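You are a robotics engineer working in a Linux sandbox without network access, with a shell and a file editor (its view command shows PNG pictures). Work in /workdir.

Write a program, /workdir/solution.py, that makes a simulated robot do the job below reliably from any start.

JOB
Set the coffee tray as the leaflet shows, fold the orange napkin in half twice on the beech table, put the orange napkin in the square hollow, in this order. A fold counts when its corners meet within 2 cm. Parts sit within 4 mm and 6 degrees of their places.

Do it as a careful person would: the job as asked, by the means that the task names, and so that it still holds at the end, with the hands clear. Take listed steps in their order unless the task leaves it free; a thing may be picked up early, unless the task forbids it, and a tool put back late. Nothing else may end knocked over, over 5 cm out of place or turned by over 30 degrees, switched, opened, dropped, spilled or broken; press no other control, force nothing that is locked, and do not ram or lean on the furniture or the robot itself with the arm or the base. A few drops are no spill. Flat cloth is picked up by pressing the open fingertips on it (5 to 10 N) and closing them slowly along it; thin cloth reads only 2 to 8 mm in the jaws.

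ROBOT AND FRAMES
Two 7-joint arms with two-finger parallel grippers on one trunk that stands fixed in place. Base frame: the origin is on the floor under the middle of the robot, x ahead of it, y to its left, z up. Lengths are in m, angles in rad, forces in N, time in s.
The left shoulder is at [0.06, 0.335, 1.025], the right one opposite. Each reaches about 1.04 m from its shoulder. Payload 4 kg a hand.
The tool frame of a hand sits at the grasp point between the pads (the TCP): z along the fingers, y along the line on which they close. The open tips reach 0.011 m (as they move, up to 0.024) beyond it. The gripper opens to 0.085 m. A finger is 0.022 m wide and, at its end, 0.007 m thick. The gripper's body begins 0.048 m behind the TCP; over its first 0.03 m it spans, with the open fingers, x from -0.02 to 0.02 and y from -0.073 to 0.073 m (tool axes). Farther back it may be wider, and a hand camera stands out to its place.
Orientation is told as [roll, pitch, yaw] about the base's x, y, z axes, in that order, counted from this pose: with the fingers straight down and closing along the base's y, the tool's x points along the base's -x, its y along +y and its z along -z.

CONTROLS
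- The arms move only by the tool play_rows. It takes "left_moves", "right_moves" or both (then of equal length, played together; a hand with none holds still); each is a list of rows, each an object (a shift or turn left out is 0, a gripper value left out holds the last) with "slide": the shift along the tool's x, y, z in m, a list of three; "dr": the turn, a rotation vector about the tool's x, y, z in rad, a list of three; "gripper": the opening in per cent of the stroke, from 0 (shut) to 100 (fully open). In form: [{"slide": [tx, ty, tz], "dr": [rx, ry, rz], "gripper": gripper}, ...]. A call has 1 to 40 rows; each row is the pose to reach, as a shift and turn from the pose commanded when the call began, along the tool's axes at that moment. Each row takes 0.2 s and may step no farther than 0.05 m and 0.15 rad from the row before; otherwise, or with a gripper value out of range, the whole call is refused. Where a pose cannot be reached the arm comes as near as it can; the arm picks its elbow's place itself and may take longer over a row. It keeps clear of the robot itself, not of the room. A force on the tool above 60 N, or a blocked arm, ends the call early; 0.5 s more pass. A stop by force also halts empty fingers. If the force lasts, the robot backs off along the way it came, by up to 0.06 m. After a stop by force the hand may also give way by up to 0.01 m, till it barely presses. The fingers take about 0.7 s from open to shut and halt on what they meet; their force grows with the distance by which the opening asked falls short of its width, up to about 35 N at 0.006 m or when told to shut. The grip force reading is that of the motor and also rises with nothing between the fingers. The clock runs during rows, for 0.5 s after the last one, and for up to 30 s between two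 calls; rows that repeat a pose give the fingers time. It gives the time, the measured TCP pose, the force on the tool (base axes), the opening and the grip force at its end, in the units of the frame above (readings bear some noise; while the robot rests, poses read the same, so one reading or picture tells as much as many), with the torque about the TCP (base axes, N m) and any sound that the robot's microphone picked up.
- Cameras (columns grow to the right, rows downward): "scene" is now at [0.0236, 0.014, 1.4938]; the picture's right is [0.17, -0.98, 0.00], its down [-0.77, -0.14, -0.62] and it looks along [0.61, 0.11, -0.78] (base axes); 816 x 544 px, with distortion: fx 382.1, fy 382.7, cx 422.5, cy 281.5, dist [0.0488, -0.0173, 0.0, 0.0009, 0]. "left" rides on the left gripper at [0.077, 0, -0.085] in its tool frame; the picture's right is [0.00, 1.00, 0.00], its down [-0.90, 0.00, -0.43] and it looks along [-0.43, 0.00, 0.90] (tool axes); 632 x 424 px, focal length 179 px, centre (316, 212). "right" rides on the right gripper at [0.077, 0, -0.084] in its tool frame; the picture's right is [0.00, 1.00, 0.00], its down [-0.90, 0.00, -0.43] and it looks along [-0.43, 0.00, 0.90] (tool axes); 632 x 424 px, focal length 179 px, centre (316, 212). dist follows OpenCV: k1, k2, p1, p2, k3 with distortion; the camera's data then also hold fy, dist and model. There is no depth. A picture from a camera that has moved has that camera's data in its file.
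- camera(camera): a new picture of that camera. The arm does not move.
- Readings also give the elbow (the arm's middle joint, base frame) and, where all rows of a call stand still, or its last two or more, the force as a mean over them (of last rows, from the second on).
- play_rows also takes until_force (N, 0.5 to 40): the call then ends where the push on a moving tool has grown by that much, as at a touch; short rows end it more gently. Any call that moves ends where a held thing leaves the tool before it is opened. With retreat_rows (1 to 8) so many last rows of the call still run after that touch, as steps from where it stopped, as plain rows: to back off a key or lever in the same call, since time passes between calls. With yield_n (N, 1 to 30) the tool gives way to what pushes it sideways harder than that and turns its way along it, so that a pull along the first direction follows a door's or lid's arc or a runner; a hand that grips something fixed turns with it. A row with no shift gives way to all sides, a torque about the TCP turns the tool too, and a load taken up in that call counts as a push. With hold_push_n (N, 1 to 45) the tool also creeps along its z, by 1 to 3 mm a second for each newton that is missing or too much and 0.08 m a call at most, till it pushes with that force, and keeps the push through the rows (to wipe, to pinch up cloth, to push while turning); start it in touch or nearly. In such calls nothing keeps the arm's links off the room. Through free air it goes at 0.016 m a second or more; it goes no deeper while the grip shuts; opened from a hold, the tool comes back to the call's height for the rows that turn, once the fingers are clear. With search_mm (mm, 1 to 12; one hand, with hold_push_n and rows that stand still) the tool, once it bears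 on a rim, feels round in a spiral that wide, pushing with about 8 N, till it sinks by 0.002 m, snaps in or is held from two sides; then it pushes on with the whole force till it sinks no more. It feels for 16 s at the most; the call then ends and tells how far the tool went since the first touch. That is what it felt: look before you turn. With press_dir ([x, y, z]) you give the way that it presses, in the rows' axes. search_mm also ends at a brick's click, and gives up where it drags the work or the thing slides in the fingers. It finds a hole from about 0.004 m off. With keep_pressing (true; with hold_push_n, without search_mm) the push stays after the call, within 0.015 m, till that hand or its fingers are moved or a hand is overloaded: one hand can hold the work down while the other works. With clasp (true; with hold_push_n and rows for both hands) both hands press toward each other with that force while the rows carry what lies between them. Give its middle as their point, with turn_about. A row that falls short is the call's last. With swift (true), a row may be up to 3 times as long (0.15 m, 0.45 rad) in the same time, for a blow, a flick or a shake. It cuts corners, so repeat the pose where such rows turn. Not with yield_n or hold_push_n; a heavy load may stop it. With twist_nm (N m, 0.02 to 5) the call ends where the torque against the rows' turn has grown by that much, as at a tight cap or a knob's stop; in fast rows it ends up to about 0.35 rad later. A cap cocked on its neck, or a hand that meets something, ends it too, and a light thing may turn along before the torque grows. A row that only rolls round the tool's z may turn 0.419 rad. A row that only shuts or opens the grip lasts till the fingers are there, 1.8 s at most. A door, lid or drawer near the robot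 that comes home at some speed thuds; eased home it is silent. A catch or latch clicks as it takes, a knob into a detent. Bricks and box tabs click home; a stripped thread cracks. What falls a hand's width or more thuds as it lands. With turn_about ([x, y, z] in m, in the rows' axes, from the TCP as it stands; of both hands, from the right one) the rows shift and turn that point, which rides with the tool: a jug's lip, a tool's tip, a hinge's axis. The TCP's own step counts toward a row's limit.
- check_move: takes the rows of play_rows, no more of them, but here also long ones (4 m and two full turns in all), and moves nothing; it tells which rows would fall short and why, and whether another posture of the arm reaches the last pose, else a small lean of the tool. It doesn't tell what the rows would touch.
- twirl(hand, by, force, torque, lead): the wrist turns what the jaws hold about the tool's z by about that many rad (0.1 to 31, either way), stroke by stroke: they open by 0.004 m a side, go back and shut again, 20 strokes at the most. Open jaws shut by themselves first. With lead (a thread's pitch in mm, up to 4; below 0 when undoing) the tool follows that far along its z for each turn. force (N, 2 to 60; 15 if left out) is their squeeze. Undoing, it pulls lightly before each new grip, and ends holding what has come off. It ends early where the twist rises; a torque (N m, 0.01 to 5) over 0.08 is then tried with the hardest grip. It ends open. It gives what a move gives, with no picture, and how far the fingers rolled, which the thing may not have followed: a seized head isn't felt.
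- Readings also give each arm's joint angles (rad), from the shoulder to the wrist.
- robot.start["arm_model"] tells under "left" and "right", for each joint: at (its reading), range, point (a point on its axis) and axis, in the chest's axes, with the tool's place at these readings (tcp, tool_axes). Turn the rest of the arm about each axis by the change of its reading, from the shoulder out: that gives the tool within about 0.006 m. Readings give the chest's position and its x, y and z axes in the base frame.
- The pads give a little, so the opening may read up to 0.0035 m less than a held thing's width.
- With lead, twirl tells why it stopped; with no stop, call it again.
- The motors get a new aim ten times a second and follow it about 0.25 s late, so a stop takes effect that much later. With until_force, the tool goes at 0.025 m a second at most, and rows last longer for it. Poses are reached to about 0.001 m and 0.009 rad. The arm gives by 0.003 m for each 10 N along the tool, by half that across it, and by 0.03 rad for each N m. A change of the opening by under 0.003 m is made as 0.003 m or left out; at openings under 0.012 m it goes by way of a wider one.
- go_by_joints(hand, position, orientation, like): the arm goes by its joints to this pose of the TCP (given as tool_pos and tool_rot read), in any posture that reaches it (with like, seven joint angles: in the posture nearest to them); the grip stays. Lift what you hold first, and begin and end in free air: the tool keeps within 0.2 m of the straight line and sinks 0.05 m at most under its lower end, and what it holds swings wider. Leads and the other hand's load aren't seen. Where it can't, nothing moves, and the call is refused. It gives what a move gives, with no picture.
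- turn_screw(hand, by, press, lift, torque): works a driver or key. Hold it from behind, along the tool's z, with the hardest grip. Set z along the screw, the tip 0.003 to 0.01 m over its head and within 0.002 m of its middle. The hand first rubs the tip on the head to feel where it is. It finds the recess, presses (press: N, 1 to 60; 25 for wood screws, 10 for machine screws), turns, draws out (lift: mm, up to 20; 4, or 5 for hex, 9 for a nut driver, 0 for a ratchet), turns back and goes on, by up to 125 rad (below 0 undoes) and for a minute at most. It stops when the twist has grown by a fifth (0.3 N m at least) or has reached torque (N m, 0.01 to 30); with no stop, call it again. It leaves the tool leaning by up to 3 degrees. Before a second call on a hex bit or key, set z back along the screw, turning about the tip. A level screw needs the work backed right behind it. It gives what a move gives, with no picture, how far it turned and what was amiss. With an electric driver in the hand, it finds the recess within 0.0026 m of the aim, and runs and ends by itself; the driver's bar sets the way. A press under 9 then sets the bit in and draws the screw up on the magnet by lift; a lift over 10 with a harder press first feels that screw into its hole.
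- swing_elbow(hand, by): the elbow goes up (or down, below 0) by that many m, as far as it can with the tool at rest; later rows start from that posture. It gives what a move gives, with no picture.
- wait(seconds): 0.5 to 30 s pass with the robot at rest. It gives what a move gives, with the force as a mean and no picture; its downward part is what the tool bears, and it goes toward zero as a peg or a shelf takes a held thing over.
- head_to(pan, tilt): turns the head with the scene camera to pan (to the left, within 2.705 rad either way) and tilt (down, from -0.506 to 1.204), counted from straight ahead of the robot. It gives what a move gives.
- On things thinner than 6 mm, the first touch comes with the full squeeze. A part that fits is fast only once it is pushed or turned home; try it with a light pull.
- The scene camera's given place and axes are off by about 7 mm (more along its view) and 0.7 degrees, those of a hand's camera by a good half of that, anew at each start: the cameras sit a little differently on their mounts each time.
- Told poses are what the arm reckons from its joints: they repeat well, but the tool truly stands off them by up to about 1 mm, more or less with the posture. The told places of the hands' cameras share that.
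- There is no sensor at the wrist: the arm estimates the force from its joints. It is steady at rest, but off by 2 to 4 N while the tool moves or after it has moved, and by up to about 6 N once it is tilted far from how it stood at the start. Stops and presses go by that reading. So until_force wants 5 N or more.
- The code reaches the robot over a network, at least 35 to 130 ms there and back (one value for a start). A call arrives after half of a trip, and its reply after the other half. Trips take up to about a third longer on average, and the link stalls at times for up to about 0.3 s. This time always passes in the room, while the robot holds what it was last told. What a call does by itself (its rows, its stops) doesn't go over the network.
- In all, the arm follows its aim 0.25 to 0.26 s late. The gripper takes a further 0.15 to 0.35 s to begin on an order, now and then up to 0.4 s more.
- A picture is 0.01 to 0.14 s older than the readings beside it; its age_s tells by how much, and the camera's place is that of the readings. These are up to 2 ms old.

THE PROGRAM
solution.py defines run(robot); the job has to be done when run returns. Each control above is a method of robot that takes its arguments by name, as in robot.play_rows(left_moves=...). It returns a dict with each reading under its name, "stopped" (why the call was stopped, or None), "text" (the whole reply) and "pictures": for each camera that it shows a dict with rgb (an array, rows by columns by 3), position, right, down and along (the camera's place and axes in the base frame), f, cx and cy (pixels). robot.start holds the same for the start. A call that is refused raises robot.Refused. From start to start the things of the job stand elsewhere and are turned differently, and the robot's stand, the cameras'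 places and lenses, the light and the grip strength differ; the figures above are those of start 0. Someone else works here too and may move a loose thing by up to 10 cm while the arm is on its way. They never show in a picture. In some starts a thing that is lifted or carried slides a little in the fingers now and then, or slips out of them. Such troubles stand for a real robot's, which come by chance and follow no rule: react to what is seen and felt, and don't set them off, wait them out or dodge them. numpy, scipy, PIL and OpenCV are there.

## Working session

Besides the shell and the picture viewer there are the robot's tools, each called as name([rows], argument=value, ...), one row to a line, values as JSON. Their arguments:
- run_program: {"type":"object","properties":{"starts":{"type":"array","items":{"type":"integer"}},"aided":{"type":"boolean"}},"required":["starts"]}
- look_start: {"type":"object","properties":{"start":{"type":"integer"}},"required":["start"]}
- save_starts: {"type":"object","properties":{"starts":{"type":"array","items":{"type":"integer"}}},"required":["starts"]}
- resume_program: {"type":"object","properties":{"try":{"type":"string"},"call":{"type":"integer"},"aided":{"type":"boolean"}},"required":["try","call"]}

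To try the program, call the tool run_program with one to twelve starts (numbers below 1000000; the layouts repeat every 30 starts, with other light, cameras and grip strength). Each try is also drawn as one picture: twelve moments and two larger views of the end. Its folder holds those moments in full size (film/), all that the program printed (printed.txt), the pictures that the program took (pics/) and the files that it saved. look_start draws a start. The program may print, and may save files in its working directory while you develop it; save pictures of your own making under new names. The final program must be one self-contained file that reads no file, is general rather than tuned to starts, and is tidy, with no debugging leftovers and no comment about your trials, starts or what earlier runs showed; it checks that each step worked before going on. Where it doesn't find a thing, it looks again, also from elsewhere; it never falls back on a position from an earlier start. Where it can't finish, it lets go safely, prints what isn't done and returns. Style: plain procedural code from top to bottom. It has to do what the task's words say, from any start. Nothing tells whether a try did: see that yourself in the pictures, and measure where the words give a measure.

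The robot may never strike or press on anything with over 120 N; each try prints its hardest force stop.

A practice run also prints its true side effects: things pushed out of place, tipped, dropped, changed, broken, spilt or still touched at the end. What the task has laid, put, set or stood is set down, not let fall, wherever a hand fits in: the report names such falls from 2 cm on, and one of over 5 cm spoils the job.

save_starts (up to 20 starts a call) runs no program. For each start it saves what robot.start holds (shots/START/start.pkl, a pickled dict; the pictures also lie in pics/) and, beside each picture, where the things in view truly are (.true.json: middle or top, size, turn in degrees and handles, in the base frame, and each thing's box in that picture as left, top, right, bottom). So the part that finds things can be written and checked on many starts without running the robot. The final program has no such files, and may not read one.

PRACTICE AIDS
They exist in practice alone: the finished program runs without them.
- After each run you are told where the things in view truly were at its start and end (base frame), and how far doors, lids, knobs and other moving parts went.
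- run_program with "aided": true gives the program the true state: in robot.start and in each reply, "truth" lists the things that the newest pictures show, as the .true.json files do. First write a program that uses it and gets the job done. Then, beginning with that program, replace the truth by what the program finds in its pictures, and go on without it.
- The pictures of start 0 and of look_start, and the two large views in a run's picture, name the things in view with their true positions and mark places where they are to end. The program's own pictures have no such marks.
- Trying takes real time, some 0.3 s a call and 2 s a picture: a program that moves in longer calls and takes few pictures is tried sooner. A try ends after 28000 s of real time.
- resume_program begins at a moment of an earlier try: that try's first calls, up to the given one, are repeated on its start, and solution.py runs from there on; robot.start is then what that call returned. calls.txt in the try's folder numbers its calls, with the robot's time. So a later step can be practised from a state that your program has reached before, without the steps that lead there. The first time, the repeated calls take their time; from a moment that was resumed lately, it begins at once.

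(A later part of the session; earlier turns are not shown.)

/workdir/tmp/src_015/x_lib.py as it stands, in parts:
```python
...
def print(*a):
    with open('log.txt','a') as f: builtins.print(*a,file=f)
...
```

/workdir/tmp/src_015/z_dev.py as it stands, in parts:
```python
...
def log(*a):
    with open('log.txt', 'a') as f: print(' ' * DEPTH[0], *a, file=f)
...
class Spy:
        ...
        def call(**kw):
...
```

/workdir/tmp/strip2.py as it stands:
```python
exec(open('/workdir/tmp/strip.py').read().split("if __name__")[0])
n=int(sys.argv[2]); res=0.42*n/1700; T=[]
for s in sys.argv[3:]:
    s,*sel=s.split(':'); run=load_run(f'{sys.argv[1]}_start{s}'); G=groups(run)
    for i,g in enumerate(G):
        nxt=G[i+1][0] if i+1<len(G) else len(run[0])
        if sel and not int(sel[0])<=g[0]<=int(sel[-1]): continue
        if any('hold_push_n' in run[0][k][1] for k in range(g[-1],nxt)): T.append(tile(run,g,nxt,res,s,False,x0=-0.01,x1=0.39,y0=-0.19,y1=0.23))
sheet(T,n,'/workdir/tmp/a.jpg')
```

run_program(starts=[0,1,2,4,5,6,7,8,9,10,11,12], aided=true)

```text
start 0: the program ran to its end; ended at 545 s after 287 calls; force stops 0; side effects: none; picture: runs/016_start0/film.png
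truly, at the start (base frame, m): copper cup holder middle [0.625, 0.381, 0.763], turned -91.0 degrees; porcelain cup middle [0.626, 0.466, 0.765], turned -91.0 degrees; copper dome middle [0.735, 0.38, 0.763], turned -91.0 degrees; teal tumbler middle [0.746, 0.463, 0.781], turned -91.0 degrees; brass sweet dish middle [0.762, 0.544, 0.761], turned -91.0 degrees; pink sweet middle [0.612, 0.547, 0.752], turned -91.0 degrees; brass dish lid middle [0.687, 0.545, 0.76], turned -91.0 degrees; orange napkin middle [0.672, 0.165, 0.762], its own corners [[0.668, 0.162, 0.74], [0.771, 0.199, 0.741], [0.711, 0.127, 0.783], [0.548, 0.16, 0.741]], 22% lying open; beech table top [0.88, 0.13, 0.74], turned -90.0 degrees; square hollow top [0.632, -0.17, 0.748], turned -90.0 degrees; blue cup tray middle [0.686, 0.46, 0.747], turned -91.0 degrees; walnut coffee tray middle [0.68, -0.17, 0.748], turned -90.0 degrees
truly, at the end (base frame, m): copper cup holder middle [0.625, 0.381, 0.763], turned -91.0 degrees; porcelain cup middle [0.626, 0.466, 0.765], turned -91.0 degrees; copper dome middle [0.735, 0.38, 0.763], turned -91.0 degrees; teal tumbler middle [0.746, 0.463, 0.781], turned -91.0 degrees; brass sweet dish middle [0.762, 0.544, 0.761], turned -91.0 degrees; pink sweet middle [0.612, 0.547, 0.752], turned -91.0 degrees; brass dish lid middle [0.687, 0.545, 0.76], turned -91.0 degrees; orange napkin middle [0.629, -0.192, 0.755], its own corners [[0.556, -0.14, 0.749], [0.572, -0.12, 0.749], [0.563, -0.123, 0.754], [0.567, -0.118, 0.753]], 24% lying open; beech table top [0.88, 0.13, 0.74], turned -90.0 degrees; square hollow top [0.632, -0.17, 0.748], turned -90.0 degrees; walnut coffee tray middle [0.68, -0.17, 0.748], turned -90.0 degrees; blue cup tray middle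 [0.686, 0.46, 0.747], turned -91.0 degrees
real 2227 clock 545.0

start 1: the program ran to its end; ended at 257 s after 135 calls; force stops 0; side effects: none; picture: runs/016_start1/film.png
truly, at the start (base frame, m): copper cup holder middle [0.619, 0.381, 0.763], turned -87.0 degrees; porcelain cup middle [0.65, 0.452, 0.765], turned 81.0 degrees; copper dome middle [0.729, 0.387, 0.763], turned -87.0 degrees; teal tumbler middle [0.734, 0.47, 0.781], turned -87.0 degrees; brass sweet dish middle [0.745, 0.553, 0.761], turned -87.0 degrees; pink sweet middle [0.596, 0.545, 0.752], turned -87.0 degrees; brass dish lid middle [0.67, 0.549, 0.76], turned -87.0 degrees; orange napkin middle [0.709, 0.152, 0.763], its own corners [[0.713, 0.152, 0.74], [0.816, 0.185, 0.743], [0.745, 0.146, 0.79], [0.585, 0.168, 0.741]], 19% lying open; beech table top [0.88, 0.13, 0.74], turned -90.0 degrees; square hollow top [0.632, -0.17, 0.748], turned -90.0 degrees; blue cup tray middle [0.675, 0.464, 0.747], turned -87.0 degrees
truly, at the end (base frame, m): copper cup holder middle [0.619, 0.381, 0.763], turned -87.0 degrees; porcelain cup middle [0.65, 0.452, 0.765], turned 81.0 degrees; copper dome middle [0.729, 0.387, 0.763], turned -87.0 degrees; teal tumbler middle [0.734, 0.47, 0.781], turned -87.0 degrees; brass sweet dish middle [0.745, 0.553, 0.761], turned -87.0 degrees; pink sweet middle [0.596, 0.545, 0.752], turned -87.0 degrees; brass dish lid middle [0.67, 0.549, 0.76], turned -87.0 degrees; orange napkin middle [0.622, -0.16, 0.753], its own corners [[0.552, -0.109, 0.749], [0.561, -0.085, 0.749], [0.553, -0.084, 0.749], [0.552, -0.113, 0.757]], 25% lying open; beech table top [0.88, 0.13, 0.74], turned -90.0 degrees; square hollow top [0.632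, -0.17, 0.748], turned -90.0 degrees; walnut coffee tray middle [0.68, -0.17, 0.748], turned -90.0 degrees; blue cup tray middle [0.675, 0.464, 0.747], turned -87.0 degrees
real 846 clock 256.5

start 2: the program ran to its end; ended at 466 s after 263 calls; force stops 0; side effects: none; picture: runs/016_start2/film.png
truly, at the start (base frame, m): copper cup holder middle [0.606, 0.363, 0.763], turned -94.0 degrees; porcelain cup middle [0.612, 0.448, 0.765], turned -94.0 degrees; copper dome middle [0.716, 0.355, 0.763], turned -94.0 degrees; teal tumbler middle [0.732, 0.438, 0.781], turned -94.0 degrees; brass sweet dish middle [0.752, 0.518, 0.761], turned -94.0 degrees; pink sweet middle [0.603, 0.529, 0.752], turned -94.0 degrees; brass dish lid middle [0.678, 0.524, 0.76], turned -94.0 degrees; orange napkin middle [0.673, 0.07, 0.759], its own corners [[0.665, 0.058, 0.741], [0.778, 0.088, 0.742], [0.651, 0.011, 0.741], [0.572, 0.044, 0.741]], 20% lying open; beech table top [0.88, 0.13, 0.74], turned -90.0 degrees; square hollow top [0.632, -0.17, 0.748], turned -90.0 degrees; blue cup tray middle [0.672, 0.439, 0.747], turned -94.0 degrees; walnut coffee tray middle [0.68, -0.17, 0.748], turned -90.0 degrees
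truly, at the end (base frame, m): copper cup holder middle [0.606, 0.363, 0.763], turned -94.0 degrees; porcelain cup middle [0.612, 0.448, 0.765], turned -94.0 degrees; copper dome middle [0.716, 0.355, 0.763], turned -94.0 degrees; teal tumbler middle [0.732, 0.438, 0.781], turned -94.0 degrees; brass sweet dish middle [0.752, 0.518, 0.761], turned -94.0 degrees; pink sweet middle [0.603, 0.529, 0.752], turned -94.0 degrees; brass dish lid middle [0.678, 0.524, 0.76], turned -94.0 degrees; orange napkin middle [0.727, 0.092, 0.751], its own corners [[0.708, 0.165, 0.747], [0.673, 0.078, 0.741], [0.721, 0.055, 0.741], [0.616, 0.089, 0.741]], 32% lying open; beech table top [0.88, 0.13, 0.74], turned -90.0 degrees; square hollow top [0.636, -0.179, 0.748], turned -88.0 degrees; walnut coffee tray middle [0.684, -0.177, 0.748], turned -88.0 degrees; blue cup tray middle [0.672, 0.439, 0.747], turned -94.0 degrees
real 2129 clock 465.6

start 4: the program ran to its end; ended at 501 s after 278 calls; force stops 0; side effects: none; picture: runs/016_start4/film.png
truly, at the start (base frame, m): copper cup holder middle [0.61, 0.37, 0.763], turned -94.0 degrees; porcelain cup middle [0.616, 0.454, 0.765], turned -94.0 degrees; copper dome middle [0.719, 0.361, 0.763], turned -94.0 degrees; teal tumbler middle [0.736, 0.443, 0.781], turned -94.0 degrees; brass sweet dish middle [0.757, 0.524, 0.761], turned -94.0 degrees; pink sweet middle [0.607, 0.535, 0.752], turned -94.0 degrees; brass dish lid middle [0.682, 0.53, 0.76], turned -94.0 degrees; orange napkin middle [0.689, 0.12, 0.765], its own corners [[0.672, 0.11, 0.741], [0.773, 0.122, 0.741], [0.703, 0.062, 0.779], [0.556, 0.132, 0.741]], 22% lying open; beech table top [0.88, 0.13, 0.74], turned -90.0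 degrees; square hollow top [0.632, -0.17, 0.748], turned -90.0 degrees; walnut coffee tray middle [0.68, -0.17, 0.748], turned -90.0 degrees; blue cup tray middle [0.675, 0.445, 0.747], turned -94.0 degrees
truly, at the end (base frame, m): copper cup holder middle [0.61, 0.37, 0.763], turned -94.0 degrees; porcelain cup middle [0.616, 0.454, 0.765], turned -94.0 degrees; copper dome middle [0.719, 0.361, 0.763], turned -94.0 degrees; teal tumbler middle [0.736, 0.443, 0.781], turned -94.0 degrees; brass sweet dish middle [0.757, 0.524, 0.761], turned -94.0 degrees; pink sweet middle [0.607, 0.535, 0.752], turned -94.0 degrees; brass dish lid middle [0.682, 0.53, 0.76], turned -94.0 degrees; orange napkin middle [0.645, 0.157, 0.744], its own corners [[0.542, 0.317, 0.741], [0.709, 0.257, 0.75], [0.703, 0.011, 0.76], [0.5, 0.036, 0.747]], 77% lying open; beech table top [0.88, 0.13, 0.74], turned -90.0 degrees; square hollow top [0.632, -0.17, 0.748], turned -90.0 degrees; walnut coffee tray middle [0.68, -0.17, 0.748], turned -90.0 degrees; blue cup tray middle [0.675, 0.445, 0.747], turned -94.0 degrees
real 2118 clock 501.1

start 5: the program ran to its end; ended at 497 s after 264 calls; force stops 0; side effects: none; picture: runs/016_start5/film.png
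truly, at the start (base frame, m): copper cup holder middle [0.606, 0.367, 0.763], turned -93.0 degrees; porcelain cup middle [0.646, 0.443, 0.765], turned -58.0 degrees; copper dome middle [0.716, 0.361, 0.763], turned -93.0 degrees; teal tumbler middle [0.73, 0.443, 0.781], turned -93.0 degrees; brass sweet dish middle [0.75, 0.524, 0.761], turned -93.0 degrees; pink sweet middle [0.6, 0.533, 0.752], turned -93.0 degrees; brass dish lid middle [0.675, 0.529, 0.76], turned -93.0 degrees; orange napkin middle [0.613, 0.083, 0.762], its own corners [[0.616, 0.078, 0.74], [0.743, 0.103, 0.742], [0.649, 0.043, 0.778], [0.495, 0.087, 0.741]], 25% lying open; beech table top [0.88, 0.13, 0.74], turned -90.0 degrees; square hollow top [0.632, -0.17, 0.748], turned -90.0 degrees; walnut coffee tray middle [0.68, -0.17, 0.748], turned -90.0 degrees
truly, at the end (base frame, m): copper cup holder middle [0.606, 0.367, 0.763], turned -93.0 degrees; porcelain cup middle [0.646, 0.443, 0.765], turned -58.0 degrees; copper dome middle [0.716, 0.361, 0.763], turned -93.0 degrees; teal tumbler middle [0.73, 0.443, 0.781], turned -93.0 degrees; brass sweet dish middle [0.75, 0.524, 0.761], turned -93.0 degrees; pink sweet middle [0.6, 0.533, 0.752], turned -93.0 degrees; brass dish lid middle [0.675, 0.529, 0.76], turned -93.0 degrees; orange napkin middle [0.693, 0.102, 0.745], its own corners [[0.539, 0.091, 0.741], [0.787, 0.14, 0.746], [0.82, 0.194, 0.771], [0.559, 0.161, 0.741]], 53% lying open; beech table top [0.88, 0.13, 0.74], turned -90.0 degrees; square hollow top [0.632, -0.17, 0.748], turned -90.0 degrees; walnut coffee tray middle [0.68, -0.17, 0.748], turned -90.0 degrees; blue cup tray middle [0.67, 0.444, 0.747], turned -93.0 degrees
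real 2244 clock 496.4

start 6: the program ran to its end; ended at 545 s after 273 calls; force stops 0; side effects: none; picture: runs/016_start6/film.png
truly, at the start (base frame, m): copper cup holder middle [0.639, 0.362, 0.763], turned -92.0 degrees; porcelain cup middle [0.662, 0.438, 0.765], turned -56.0 degrees; copper dome middle [0.749, 0.359, 0.763], turned -92.0 degrees; teal tumbler middle [0.762, 0.441, 0.781], turned -92.0 degrees; brass sweet dish middle [0.78, 0.523, 0.761], turned -92.0 degrees; pink sweet middle [0.63, 0.527, 0.752], turned -92.0 degrees; brass dish lid middle [0.705, 0.525, 0.76], turned -92.0 degrees; orange napkin middle [0.595, 0.098, 0.76], its own corners [[0.584, 0.107, 0.741], [0.687, 0.12, 0.741], [0.599, 0.036, 0.75], [0.479, 0.089, 0.741]], 21% lying open; beech table top [0.88, 0.13, 0.74], turned -90.0 degrees; square hollow top [0.632, -0.17, 0.748], turned -90.0 degrees; blue cup tray middle [0.702, 0.44, 0.747], turned -92.0 degrees; walnut coffee tray middle [0.68, -0.17, 0.748], turned -90.0 degrees
truly, at the end (base frame, m): copper cup holder middle [0.639, 0.362, 0.763], turned -92.0 degrees; porcelain cup middle [0.662, 0.438, 0.765], turned -56.0 degrees; copper dome middle [0.749, 0.359, 0.763], turned -92.0 degrees; teal tumbler middle [0.762, 0.441, 0.781], turned -92.0 degrees; brass sweet dish middle [0.78, 0.523, 0.761], turned -92.0 degrees; pink sweet middle [0.63, 0.527, 0.752], turned -92.0 degrees; brass dish lid middle [0.705, 0.525, 0.76], turned -92.0 degrees; orange napkin middle [0.697, 0.087, 0.747], its own corners [[0.66, 0.104, 0.742], [0.53, 0.097, 0.76], [0.667, 0.095, 0.741], [0.8, 0.092, 0.752]], 54% lying open; beech table top [0.88, 0.13, 0.74], turned -90.0 degrees; square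 hollow top [0.633, -0.165, 0.748], turned -89.0 degrees; walnut coffee tray middle [0.681, -0.165, 0.748], turned -89.0 degrees; blue cup tray middle [0.702, 0.44, 0.747], turned -92.0 degrees
real 2177 clock 544.9

start 7: the program ran to its end; ended at 316 s after 170 calls; force stops 0; side effects: none; picture: runs/016_start7/film.png
truly, at the start (base frame, m): copper cup holder middle [0.61, 0.37, 0.763], turned -90.0 degrees; porcelain cup middle [0.61, 0.455, 0.765], turned -90.0 degrees; copper dome middle [0.72, 0.37, 0.763], turned -90.0 degrees; teal tumbler middle [0.73, 0.453, 0.781], turned -90.0 degrees; brass sweet dish middle [0.745, 0.535, 0.761], turned -90.0 degrees; pink sweet middle [0.595, 0.535, 0.752], turned -90.0 degrees; brass dish lid middle [0.67, 0.535, 0.76], turned -90.0 degrees; orange napkin middle [0.709, 0.18, 0.758], its own corners [[0.696, 0.166, 0.741], [0.8, 0.211, 0.741], [0.681, 0.135, 0.741], [0.594, 0.153, 0.742]], 20% lying open; beech table top [0.88, 0.13, 0.74], turned -90.0 degrees; square hollow top [0.632, -0.17, 0.748], turned -90.0 degrees; blue cup tray middle [0.67, 0.45, 0.747], turned -90.0 degrees
truly, at the end (base frame, m): copper cup holder middle [0.61, 0.37, 0.763], turned -90.0 degrees; porcelain cup middle [0.61, 0.455, 0.765], turned -90.0 degrees; copper dome middle [0.72, 0.37, 0.763], turned -90.0 degrees; teal tumbler middle [0.73, 0.453, 0.781], turned -90.0 degrees; brass sweet dish middle [0.745, 0.535, 0.761], turned -90.0 degrees; pink sweet middle [0.595, 0.535, 0.752], turned -90.0 degrees; brass dish lid middle [0.67, 0.535, 0.76], turned -90.0 degrees; orange napkin middle [0.618, -0.172, 0.756], its own corners [[0.538, -0.131, 0.758], [0.57, -0.076, 0.75], [0.564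, -0.105, 0.752], [0.555, -0.114, 0.751]], 25% lying open; beech table top [0.88, 0.13, 0.74], turned -90.0 degrees; square hollow top [0.632, -0.17, 0.748], turned -90.0 degrees; walnut coffee tray middle [0.68, -0.17, 0.748], turned -90.0 degrees; blue cup tray middle [0.67, 0.45, 0.747], turned -90.0 degrees
real 1110 clock 316.2

start 8: the program ran to its end; ended at 275 s after 140 calls; force stops 0; side effects: guest napkin is still touched; picture: runs/016_start8/film.png
truly, at the start (base frame, m): copper cup holder middle [0.619, 0.417, 0.763], turned -87.0 degrees; porcelain cup middle [0.605, 0.492, 0.765], turned -158.0 degrees; copper dome middle [0.729, 0.424, 0.763], turned -87.0 degrees; teal tumbler middle [0.734, 0.507, 0.781], turned -87.0 degrees; brass sweet dish middle [0.744, 0.59, 0.761], turned -87.0 degrees; pink sweet middle [0.594, 0.581, 0.752], turned -87.0 degrees; brass dish lid middle [0.669, 0.585, 0.76], turned -87.0 degrees; orange napkin middle [0.651, 0.198, 0.761], its own corners [[0.647, 0.206, 0.741], [0.753, 0.229, 0.744], [0.66, 0.16, 0.765], [0.519, 0.181, 0.741]], 22% lying open; beech table top [0.88, 0.18, 0.74], turned -90.0 degrees; square hollow top [0.632, -0.12, 0.748], turned -90.0 degrees; walnut coffee tray middle [0.68, -0.12, 0.748], turned -90.0 degrees; blue cup tray middle [0.674, 0.501, 0.747], turned -87.0 degrees
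truly, at the end (base frame, m): copper cup holder middle [0.619, 0.417, 0.763], turned -87.0 degrees; porcelain cup middle [0.605, 0.492, 0.765], turned -158.0 degrees; copper dome middle [0.729, 0.424, 0.763], turned -87.0 degrees; teal tumbler middle [0.734, 0.507, 0.781], turned -87.0 degrees; brass sweet dish middle [0.744, 0.59, 0.761], turned -87.0 degrees; pink sweet middle [0.594, 0.581, 0.752], turned -87.0 degrees; brass dish lid middle [0.669, 0.585, 0.76], turned -87.0 degrees; orange napkin middle [0.625, -0.142, 0.759], its own corners [[0.565, -0.111, 0.751], [0.555, -0.078, 0.749], [0.559, -0.103, 0.765], [0.592, -0.106, 0.758]], 23% lying open; beech table top [0.88, 0.18, 0.74], turned -90.0 degrees; square hollow top [0.632, -0.12, 0.748], turned -90.0 degrees; walnut coffee tray middle [0.68, -0.12, 0.748], turned -90.0 degrees; blue cup tray middle [0.674, 0.501, 0.747], turned -87.0 degrees
real 948 clock 274.6

start 9: the program ran to its end; ended at 584 s after 319 calls; force stops 0; side effects: none; picture: runs/016_start9/film.png
truly, at the start (base frame, m): copper cup holder middle [0.635, 0.377, 0.763], turned -79.0 degrees; porcelain cup middle [0.632, 0.444, 0.765], turned 105.0 degrees; copper dome middle [0.743, 0.398, 0.763], turned -79.0 degrees; teal tumbler middle [0.737, 0.481, 0.781], turned -79.0 degrees; brass sweet dish middle [0.736, 0.565, 0.761], turned -79.0 degrees; pink sweet middle [0.589, 0.536, 0.752], turned -79.0 degrees; brass dish lid middle [0.662, 0.55, 0.76], turned -79.0 degrees; orange napkin middle [0.625, 0.118, 0.758], its own corners [[0.629, 0.132, 0.741], [0.71, 0.124, 0.741], [0.582, 0.242, 0.741], [0.497, 0.082, 0.741]], 30% lying open; beech table top [0.88, 0.13, 0.74], turned -90.0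 degrees; square hollow top [0.632, -0.17, 0.748], turned -90.0 degrees; walnut coffee tray middle [0.68, -0.17, 0.748], turned -90.0 degrees; blue cup tray middle [0.679, 0.467, 0.747], turned -79.0 degrees
truly, at the end (base frame, m): copper cup holder middle [0.635, 0.377, 0.763], turned -79.0 degrees; porcelain cup middle [0.632, 0.444, 0.765], turned 105.0 degrees; copper dome middle [0.743, 0.398, 0.763], turned -79.0 degrees; teal tumbler middle [0.737, 0.481, 0.781], turned -79.0 degrees; brass sweet dish middle [0.736, 0.565, 0.761], turned -79.0 degrees; pink sweet middle [0.589, 0.536, 0.752], turned -79.0 degrees; brass dish lid middle [0.662, 0.55, 0.76], turned -79.0 degrees; orange napkin middle [0.62, -0.146, 0.76], its own corners [[0.702, -0.118, 0.75], [0.579, -0.081, 0.758], [0.527, -0.024, 0.751], [0.613, -0.123, 0.767]], 30% lying open; beech table top [0.88, 0.13, 0.74], turned -90.0 degrees; square hollow top [0.632, -0.17, 0.748], turned -90.0 degrees; walnut coffee tray middle [0.68, -0.17, 0.748], turned -90.0 degrees; blue cup tray middle [0.679, 0.467, 0.747], turned -79.0 degrees
real 2193 clock 584.4

start 10: the program ran to its end; ended at 526 s after 318 calls; force stops 0; side effects: none; picture: runs/016_start10/film.png
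truly, at the start (base frame, m): copper cup holder middle [0.615, 0.469, 0.763], turned -152.0 degrees; porcelain cup middle [0.631, 0.56, 0.765], turned -89.0 degrees; copper dome middle [0.743, 0.478, 0.763], turned -89.0 degrees; teal tumbler middle [0.751, 0.561, 0.781], turned -89.0 degrees; brass sweet dish middle [0.764, 0.644, 0.761], turned -89.0 degrees; pink sweet middle [0.614, 0.64, 0.752], turned -89.0 degrees; brass dish lid middle [0.689, 0.642, 0.76], turned -89.0 degrees; orange napkin middle [0.628, 0.19, 0.758], its own corners [[0.615, 0.189, 0.741], [0.704, 0.242, 0.741], [0.628, 0.129, 0.76], [0.492, 0.183, 0.741]], 21% lying open; beech table top [0.88, 0.23, 0.74], turned -90.0 degrees; square hollow top [0.632, -0.07, 0.748], turned -90.0 degrees; blue cup tray middle [0.691, 0.557, 0.747], turned -89.0 degrees
truly, at the end (base frame, m): copper cup holder middle [0.615, 0.469, 0.763], turned -152.0 degrees; porcelain cup middle [0.631, 0.56, 0.765], turned -89.0 degrees; copper dome middle [0.743, 0.478, 0.763], turned -89.0 degrees; teal tumbler middle [0.751, 0.561, 0.781], turned -89.0 degrees; brass sweet dish middle [0.764, 0.644, 0.761], turned -89.0 degrees; pink sweet middle [0.614, 0.64, 0.752], turned -89.0 degrees; brass dish lid middle [0.689, 0.642, 0.76], turned -89.0 degrees; orange napkin middle [0.694, 0.234, 0.742], its own corners [[0.823, 0.132, 0.753], [0.792, 0.367, 0.748], [0.557, 0.383, 0.741], [0.555, 0.148, 0.741]], 82% lying open; beech table top [0.88, 0.23, 0.74], turned -90.0 degrees; square hollow top [0.632, -0.07, 0.748], turned -90.0 degrees; walnut coffee tray middle [0.68, -0.07, 0.748], turned -90.0 degrees; blue cup tray middle [0.691, 0.557, 0.747], turned -89.0 degrees
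real 2151 clock 526.1

start 11: the program ran to its end; ended at 587 s after 303 calls; force stops 0; side effects: none; picture: runs/016_start11/film.png
truly, at the start (base frame, m): copper cup holder middle [0.624, 0.426, 0.763], turned -84.0 degrees; porcelain cup middle [0.605, 0.503, 0.765], turned 169.0 degrees; copper dome middle [0.734, 0.437, 0.763], turned -84.0 degrees; teal tumbler middle [0.735, 0.521, 0.781], turned -84.0 degrees; brass sweet dish middle [0.742, 0.604, 0.761], turned -84.0 degrees; pink sweet middle [0.593, 0.589, 0.752], turned -84.0 degrees; brass dish lid middle [0.667, 0.597, 0.76], turned -84.0 degrees; orange napkin middle [0.65, 0.217, 0.763], its own corners [[0.647, 0.205, 0.74], [0.752, 0.246, 0.741], [0.638, 0.166, 0.741], [0.511, 0.201, 0.741]], 23% lying open; beech table top [0.88, 0.18, 0.74], turned -90.0 degrees; square hollow top [0.632, -0.12, 0.748], turned -90.0 degrees; blue cup tray middle [0.676, 0.512, 0.747], turned -84.0 degrees
truly, at the end (base frame, m): copper cup holder middle [0.624, 0.426, 0.763], turned -84.0 degrees; porcelain cup middle [0.605, 0.503, 0.765], turned 169.0 degrees; copper dome middle [0.734, 0.437, 0.763], turned -84.0 degrees; teal tumbler middle [0.735, 0.521, 0.781], turned -84.0 degrees; brass sweet dish middle [0.742, 0.604, 0.761], turned -84.0 degrees; pink sweet middle [0.593, 0.589, 0.752], turned -84.0 degrees; brass dish lid middle [0.667, 0.597, 0.76], turned -84.0 degrees; orange napkin middle [0.689, 0.192, 0.742], its own corners [[0.777, 0.33, 0.751], [0.773, 0.05, 0.758], [0.545, 0.053, 0.749], [0.553, 0.337, 0.741]], 86% lying open; beech table top [0.88, 0.18, 0.74], turned -90.0 degrees; square hollow top [0.632, -0.12, 0.748], turned -90.0 degrees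; walnut coffee tray middle [0.68, -0.12, 0.748], turned -90.0 degrees; blue cup tray middle [0.676, 0.512, 0.747], turned -84.0 degrees
real 2211 clock 586.6

start 12: the program ran to its end; ended at 459 s after 246 calls; force stops 0; side effects: none; picture: runs/016_start12/film.png
truly, at the start (base frame, m): copper cup holder middle [0.615, 0.388, 0.763], turned -90.0 degrees; porcelain cup middle [0.601, 0.459, 0.765], turned -110.0 degrees; copper dome middle [0.725, 0.387, 0.763], turned -90.0 degrees; teal tumbler middle [0.736, 0.47, 0.781], turned -90.0 degrees; brass sweet dish middle [0.751, 0.552, 0.761], turned -90.0 degrees; pink sweet middle [0.601, 0.553, 0.752], turned -90.0 degrees; brass dish lid middle [0.676, 0.552, 0.76], turned -90.0 degrees; orange napkin middle [0.651, 0.164, 0.76], its own corners [[0.639, 0.132, 0.741], [0.72, 0.202, 0.742], [0.614, 0.094, 0.76], [0.56, 0.119, 0.741]], 18% lying open; beech table top [0.88, 0.13, 0.74], turned -90.0 degrees; square hollow top [0.632, -0.17, 0.748], turned -90.0 degrees; blue cup tray middle [0.675, 0.467, 0.747], turned -90.0 degrees
truly, at the end (base frame, m): copper cup holder middle [0.615, 0.388, 0.763], turned -90.0 degrees; porcelain cup middle [0.601, 0.459, 0.765], turned -110.0 degrees; copper dome middle [0.725, 0.387, 0.763], turned -90.0 degrees; teal tumbler middle [0.736, 0.47, 0.781], turned -90.0 degrees; brass sweet dish middle [0.751, 0.552, 0.761], turned -90.0 degrees; pink sweet middle [0.601, 0.553, 0.752], turned -90.0 degrees; brass dish lid middle [0.676, 0.552, 0.76], turned -90.0 degrees; orange napkin middle [0.647, 0.172, 0.743], its own corners [[0.769, 0.181, 0.741], [0.508, 0.27, 0.742], [0.507, 0.035, 0.741], [0.712, 0.06, 0.752]],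 73% lying open; beech table top [0.88, 0.13, 0.74], turned -90.0 degrees; square hollow top [0.632, -0.17, 0.748], turned -90.0 degrees; walnut coffee tray middle [0.68, -0.17, 0.748], turned -90.0 degrees; blue cup tray middle [0.675, 0.467, 0.747], turned -90.0 degrees
real 2141 clock 458.9
```

```bash
cd /workdir; cat > tmp/res.sh <<'E'
for d in $(ls -d runs/$1_start* | sort -V); do echo "== ${d#runs/}"; awk '/^ *#[0-9]+/{match($0,/#[0-9]+/); k=substr($0,RSTART,RLENGTH)} /RESULT|Error/{print k, $0}' $d/log.txt | sed 's/  *RESULT//' | cut -c1-150; done
E
sh tmp/res.sh 016
```

```text
== 016_start0
#253 spread 11
#264 fold1 [58, 150, 7] [-5, -2, -2] [-7, 2, 9] [11, -293, -3] max 293 0.012 0.02 0.0
#276 fold2 [72, 82, 5] [5, 4, -1] [-14, -19, 0] [7, -2, -4] max 27 True 0 0.0 0.04 0.0
#287 put [85, -255, 14] [4, 5, -1] [-16, -20, 0] [9, 3, -5] max 25 True 0.0032 0.012 0.05 -1.0
== 016_start1
#98 spread 4
#109 fold1 [53, 153, 1] [1, -5, 7] [-1, -6, 0] [2, -291, 0] max 297 0.022 0.02 0.0
#121 fold2 [44, 73, 1] [5, -12, 7] [-12, -33, 0] [10, -4, 0] max 37 True 1 0.0 0.04 0.0
#132 put [78, -228, 9] [0, -38, 5] [-10, -22, 0] [7, -2, 0] max 38 True 0.0027 0.012 0.05 -1.0
== 016_start2
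#263 spread failed 12
== 016_start4
#278 spread failed 13
== 016_start5
#264 spread failed 12
== 016_start6
#88 spread 3
#99 fold1 [71, 157, 9] [-14, -18, -8] [17, -8, 18] [-21, -294, -8] max 302 0.012 0.02 0.04
#111 fold2 [69, 73, 12] [-17, -22, -11] [5, -33, -3] [-3, -7, -8] max 41 True 0 -0.015 0.06 0.04
#122 put [90, -179, 33] [-10, -87, -21] [6, -13, -21] [-9, 1, -9] max 90 True 0.002 0.03 0.045 -1.0
#214 spread 4
#225 fold1 [56, 148, 2] [-2, -11, 8] [18, -7, 0] [-5, -295, -1] max 302 0.022 0.02 0.0
#237 fold2 [71, 79, 3] [-16, -26, 6] [-3, -18, 6] [-37, -14, 3] max 52 True 1 0.0 0.055 0.0
#248 put [129, -223, 12] [-18, -28, 4] [-10, -19, 13] [-40, -5, -3] max 56 True 0.0028 0.012 0.05 -1.0
#273 spread failed 0
== 016_start7
#133 spread 5
#144 fold1 [64, 148, 1] [1, 0, 17] [-3, 3, 3] [-10, -291, 0] max 291 0.022 0.02 0.04
#156 fold2 [69, 67, 2] [-13, -11, 1] [-22, -26, -1] [13, -7, 0] max 34 True 1 0.0 0.055 0.04
#167 put [80, -259, 11] [-15, -20, 5] [4, 30, 2] [10, 8, 2] max 64 True 0.0038 0.03 0.045 -1.0
== 016_start8
#103 spread 4
#114 fold1 [58, 145, 1] [-6, -1, 0] [12, 11, 12] [-6, -297, 0] max 297 0.04 0.02 0.0
#126 fold2 [75, 76, 1] [-11, 0, 0] [-6, -27, -3] [10, -39, 3] max 67 True 0 0.0 0.04 0.0
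#137 put [82, -263, 9] [-4, 3, 0] [23, 5, 5] [9, -40, 8] max 53 True 0.0032 0.03 0.045 -1.0
== 016_start9
#73 spread 2
#84 fold1 [60, 152, 1] [-5, 0, 6] [-4, 4, 0] [-5, -297, 0] max 297 0.012 0.02 0.0
#96 fold2 [57, 77, 1] [-3, 2, 7] [-2, -16, 0] [-3, -7, 0] max 26 True 1 0.0 0.04 0.0
#107 put [78, -237, 12] [-9, -18, 7] [-2, -14, 0] [-5, -1, -3] max 21 True 0.0066 0.012 0.05 -1.0
#172 spread 2
#177 fold1 failed
#285 spread 5
#296 fold1 [54, 156, 6] [-2, -20, -2] [15, -25, -5] [-2, -287, 2] max 312 0.04 0.02 0.0
#308 fold2 [174, 118, 6] [-85, -59, -5] [-90, -17, 7] [-37, -56, -5] max 146 True 1 0.0 0.055 0.0
#319 put [222, -248, 10] [-89, -5, 17] [-52, 57, -7] [-123, 37, 8] max 198 True 0.0024 0.03 0.045 -1.0
== 016_start10
#292 spread failed 13
#318 spread failed 1
== 016_start11
#88 spread 3
#99 fold1 [66, 143, 1] [-1, 14, 6] [-19, 18, -4] [8, -292, 4] max 306 0.04 0.02 0.0
#111 fold2 [124, 69, 1] [-58, 11, 4] [-44, -37, 1] [-18, -6, 1] max 75 True 1 0.0 0.055 0.0
#122 put [132, -213, 9] [-60, -36, 5] [-58, -74, 0] [6, -8, 0] max 97 True 0.0029 0.012 0.05 -1.0
#205 spread 3
#216 fold1 [61, 157, 1] [-3, -13, 9] [-4, 0, 4] [-4, -295, 4] max 295 0.012 0.02 0.04
#228 fold2 [75, 79, 1] [-6, -17, 10] [-7, -11, 0] [1, -4, 0] max 20 True 0 0.0 0.04 0.04
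#239 put [85, -252, 10] [2, -19, 12] [-4, -2, 0] [2, -1, -1] max 22 True 0.0036 0.018 0.06 -1.0
#303 spread failed 2
== 016_start12
#246 spread failed 11
```

```bash
cd /workdir && python3 tmp/strip.py 016 8 0:250:290 1:95:132 7:130:168 8:100:138 9:70:108 11:202:240 11:85:123 6:211:250
```

```text
(no output)
```

View /workdir/tmp/a.jpg

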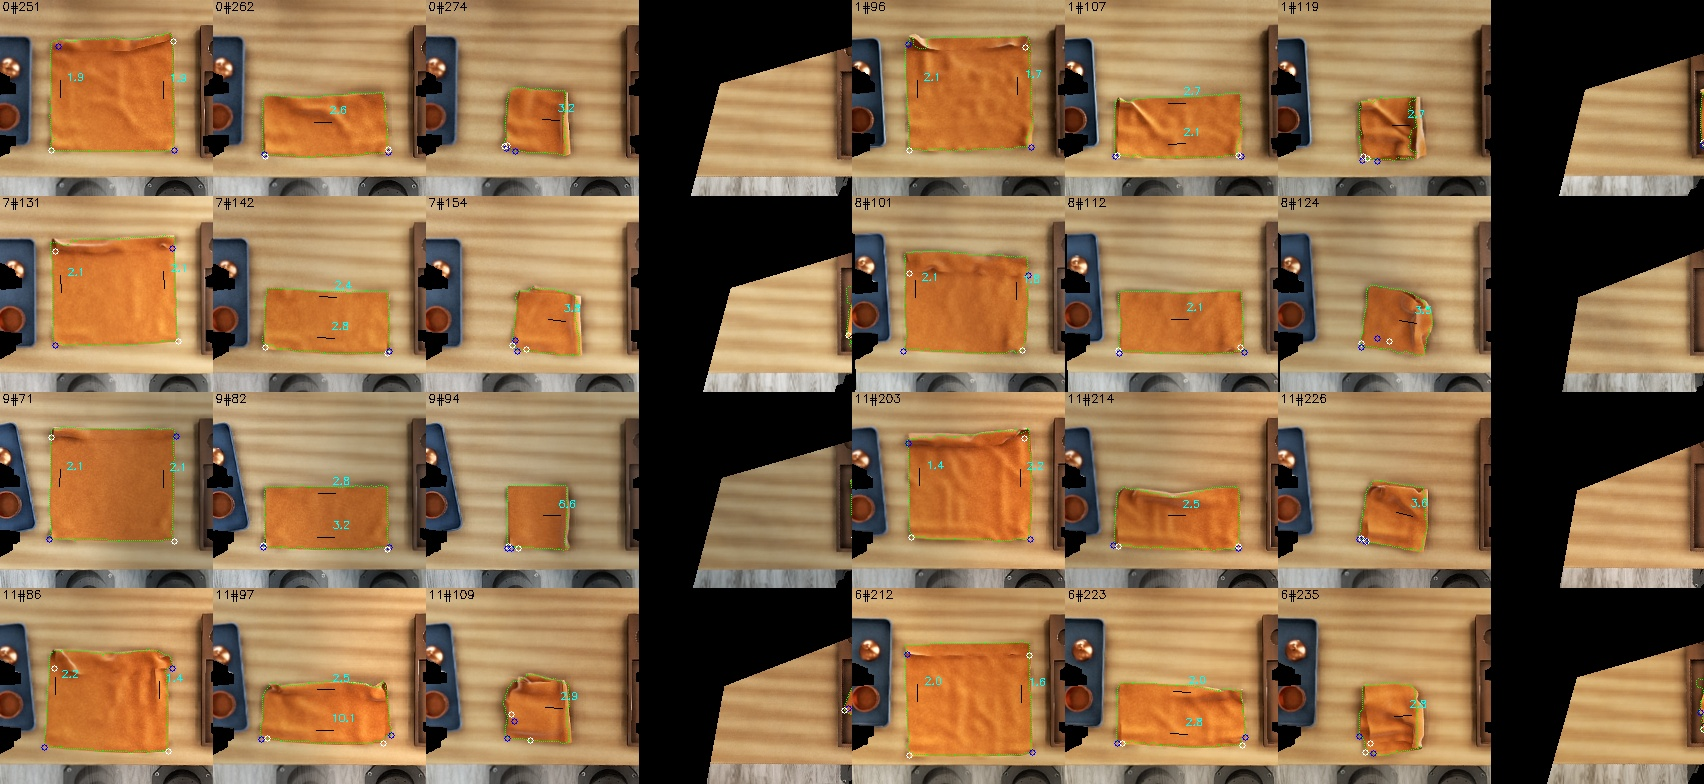

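```bash
cd /workdir && cat > tmp/steps.py <<'E'
import sys,re,ast,numpy as np
for s in sys.argv[2:]:
    L=open(f'/workdir/runs/{sys.argv[1]}_start{s}/log.txt').read().split('\n'); on=False; call=''
    for l in L:
        if re.match(r' *#\d+ t',l): call=l.strip()
        if 'TRUE napkin' in l:
            c=np.array(ast.literal_eval(l[l.index('[['):l.index(']]')+2]))
            if on:
                d=c[order]; m=re.findall(r'(\[[-\d., ]+\]) R\([^)]*\) F\[[^\]]*\] w([\d.]+)',call)[-1]
                print('  ',call.split()[0],np.round(ast.literal_eval(m[0])).astype(int),'w'+m[1],'|',d[0],d[1]-d[0],d[2]-d[3],d[3]-d[0],l.split('top')[1][:6])
        if '> fold_once' in l:
            near=np.argsort(c[:,0]); tr,tl=sorted(near[:2],key=lambda i:c[i,1]); br,bl=sorted(near[2:],key=lambda i:c[i,1]); order=[bl,tl,tr,br]; on=True; print('==',s)
        if 'RESULT put' in l or 'failed' in l: on=False
E
python3 tmp/steps.py 016 0 1 9 | head -70
```

```text
== 0
   #255 [ 210 -120   26] w4.5 | [296 139  16] [-212   12  -15] [-220   -8  -13] [   8 -275    2]  0.018
   #256 [ 209 -122   45] w1.9 | [290 138  16] [-206   12  -15] [-215   -6  -13] [   8 -275    2]  0.035
   #257 [ 180 -120   36] w1.9 | [ 58 150   7] [-5 -1 -2] [-7  1  7] [  11 -293   -4]  0.026
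   #258 [ 180 -120   36] w40.0 | [ 58 150   7] [-5 -2 -2] [-7  2  9] [  11 -293   -3]  0.025
   #267 [126  11  28] w5.1 | [ 61 137   7] [-5 -2 -2] [-7  3 10] [  10 -263   -3]  0.025
   #268 [124   9  46] w2.6 | [ 61 134   7] [-5 -2 -3] [-6  2  9] [   9 -259   -3]  0.037
   #269 [126 -51  35] w2.6 | [73 82  5] [ 4  4 -1] [-14 -20   0] [ 6 -1 -4]  0.029
   #279 [132 -23  28] w3.5 | [75 79  5] [ 4  4 -1] [-15 -21   0] [ 6 -1 -4]  0.037
   #281 [ 149 -350   47] w3.2 | [  85 -256   14] [ 4  6 -1] [-16 -21   0] [ 9  4 -5]  0.054
== 1
   #100 [ 218 -126   27] w1.7 | [298 142  34] [-210   -3  -33] [-201  -20  -14] [  -5 -274  -19]  0.034
   #101 [ 216 -127   44] w1.7 | [295 140  35] [-208    1  -34] [-195  -16  -13] [  -7 -273  -21]  0.036
   #102 [ 180 -122   37] w1.7 | [ 55 153   1] [ 1 -5  6] [ 0 -5  0] [  -1 -292    0]  0.027
   #103 [ 180 -122   37] w39.7 | [ 53 153   1] [ 1 -5  7] [-1 -6  0] [   2 -291    0]  0.020
   #111 [66  6 26] w2.1 | [ 58 137   1] [ -1 -17   6] [ 0 -7  0] [   0 -254    0]  0.021
   #112 [65  4 45] w2.1 | [ 57 136   1] [ -4 -22   5] [ 0 -7  0] [   2 -254    0]  0.038
   #113 [ 67 -55  32] w2.1 | [43 70  1] [  7 -12   7] [-11 -34   0] [10 -3  0]  0.026
   #114 [ 66 -55  32] w39.9 | [44 73  1] [  5 -12   7] [-12 -33   0] [10 -4  0]  0.027
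   #124 [118 -19  28] w3.2 | [45 83  2] [  8 -11   9] [-11 -32   0] [ 9 -3 -1]  0.035
   #125 [116 -18  46] w2.7 | [43 94  1] [  4 -25   6] [-12 -33   0] [10 -4  0]  0.050
   #126 [ 150 -350   46] w2.7 | [  77 -228    9] [  3 -40   6] [-10 -22   0] [ 8 -2  0]  0.052
   #127 [ 151 -350   45] w39.7 | [  78 -228    9] [  1 -38   5] [-10 -22   0] [ 7 -2  0]  0.047
== 9
   #75 [ 216 -120   27] w2.1 | [300 150   6] [-207   10    0] [-211    7   -2] [  -2 -294   -3]  0.022
   #76 [ 214 -122   45] w2.1 | [294 151   6] [-201    8    0] [-207    6   -2] [  -1 -294   -3]  0.039
   #77 [ 181 -125   36] w2.1 | [ 60 152   1] [-5  0  6] [-4  4  0] [  -5 -297    0]  0.027
   #86 [64  5 26] w3.5 | [ 63 139   1] [-3  0  7] [-3  2  0] [  -8 -265    0]  0.019
   #87 [62  5 46] w3.2 | [ 58 134   1] [-4  0  7] [-3  2  1] [  -2 -258    0]  0.039
   #88 [ 62 -56  34] w3.2 | [58 77  1] [-4  2  7] [ -2 -16   0] [-4 -7  0]  0.026
   #99 [123 -26  28] w9.1 | [55 76  1] [-2  2  5] [ -1 -17   0] [-3 -8  0]  0.044
   #100 [121 -25  47] w6.6 | [55 79  1] [-3 -3  6] [ -2 -16   0] [-3 -7  0]  0.067
   #101 [ 146 -347   48] w6.6 | [  78 -237   12] [ -9 -18   7] [ -2 -13   0] [-5 -2 -3]  0.066
== 9
   #174 [ 204 -126   27] w6.3 | [333 141   4] [-259    5    7] [-244    0    0] [  -3 -286   11]  0.017
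   #175 [ 202 -126   45] w2.1 | [331 138   5] [-261    6    7] [-240    5    0] [ -10 -285   10]  0.031
== 9
   #287 [ 187 -134   27] w1.8 | [223 146  12] [-160  -13  -10] [-138  -31  -11] [ -11 -277    0]  0.016
   #288 [ 184 -134   45] w1.8 | [220 145  11] [-155  -13   -8] [-137  -26  -13] [ -12 -279    3]  0.035
   #289 [ 180 -126   37] w1.8 | [ 54 156   6] [ -2 -20  -2] [ 16 -25  -6] [  -2 -288    1]  0.026
   #290 [ 180 -126   37] w39.5 | [ 54 156   6] [ -2 -20  -2] [ 16 -25  -5] [  -2 -287    2]  0.023
   #298 [65  4 26] w11.2 | [ 61 135   5] [ -2 -20  -1] [ 14 -26  -6] [ -13 -240    2]  0.028
   #299 [64  3 44] w11.2 | [ 72 135   6] [ -3 -19  -2] [ 12 -26  -5] [ -24 -239    1]  0.045
   #300 [ 63 -58  30] w11.2 | [173 111   5] [-84 -53  -4] [-89 -18   6] [-36 -49  -4]  0.032
   #301 [ 63 -58  31] w39.9 | [174 118   6] [-85 -59  -5] [-90 -18   7] [-37 -56  -5]  0.031
   #310 [143   4  30] w45.1 | [175 118   7] [-91 -59  -6] [-90 -18   7] [-38 -56  -6]  0.031
   #311 [137  24  28] w2.4 | [181 125   5] [-87 -55  -4] [-93 -10   8] [-39 -58  -4]  0.041
   #312 [134  25  46] w2.4 | [184 124   5] [-87 -45  -4] [-95  -5   7] [-42 -56  -4]  0.047
   #313 [ 146 -332   46] w2.4 | [ 200 -248   10] [-58 -24  22] [-48  57   1] [-99  32   5]  0.052
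   #314 [ 146 -332   46] w40.3 | [ 221 -247   10] [-84  -8  18] [-52  56  -7] [-122   36    8]  0.047
   #315 [ 146 -332  105] w40.3 | [ 222 -248   10] [-89  -5  17] [-52  56  -7] [-123   37    8]  0.046
```

```bash
cd /workdir && python3 tmp/strip2.py 016 10 2 4 5 10:0:280 12
```

```text
(no output)
```

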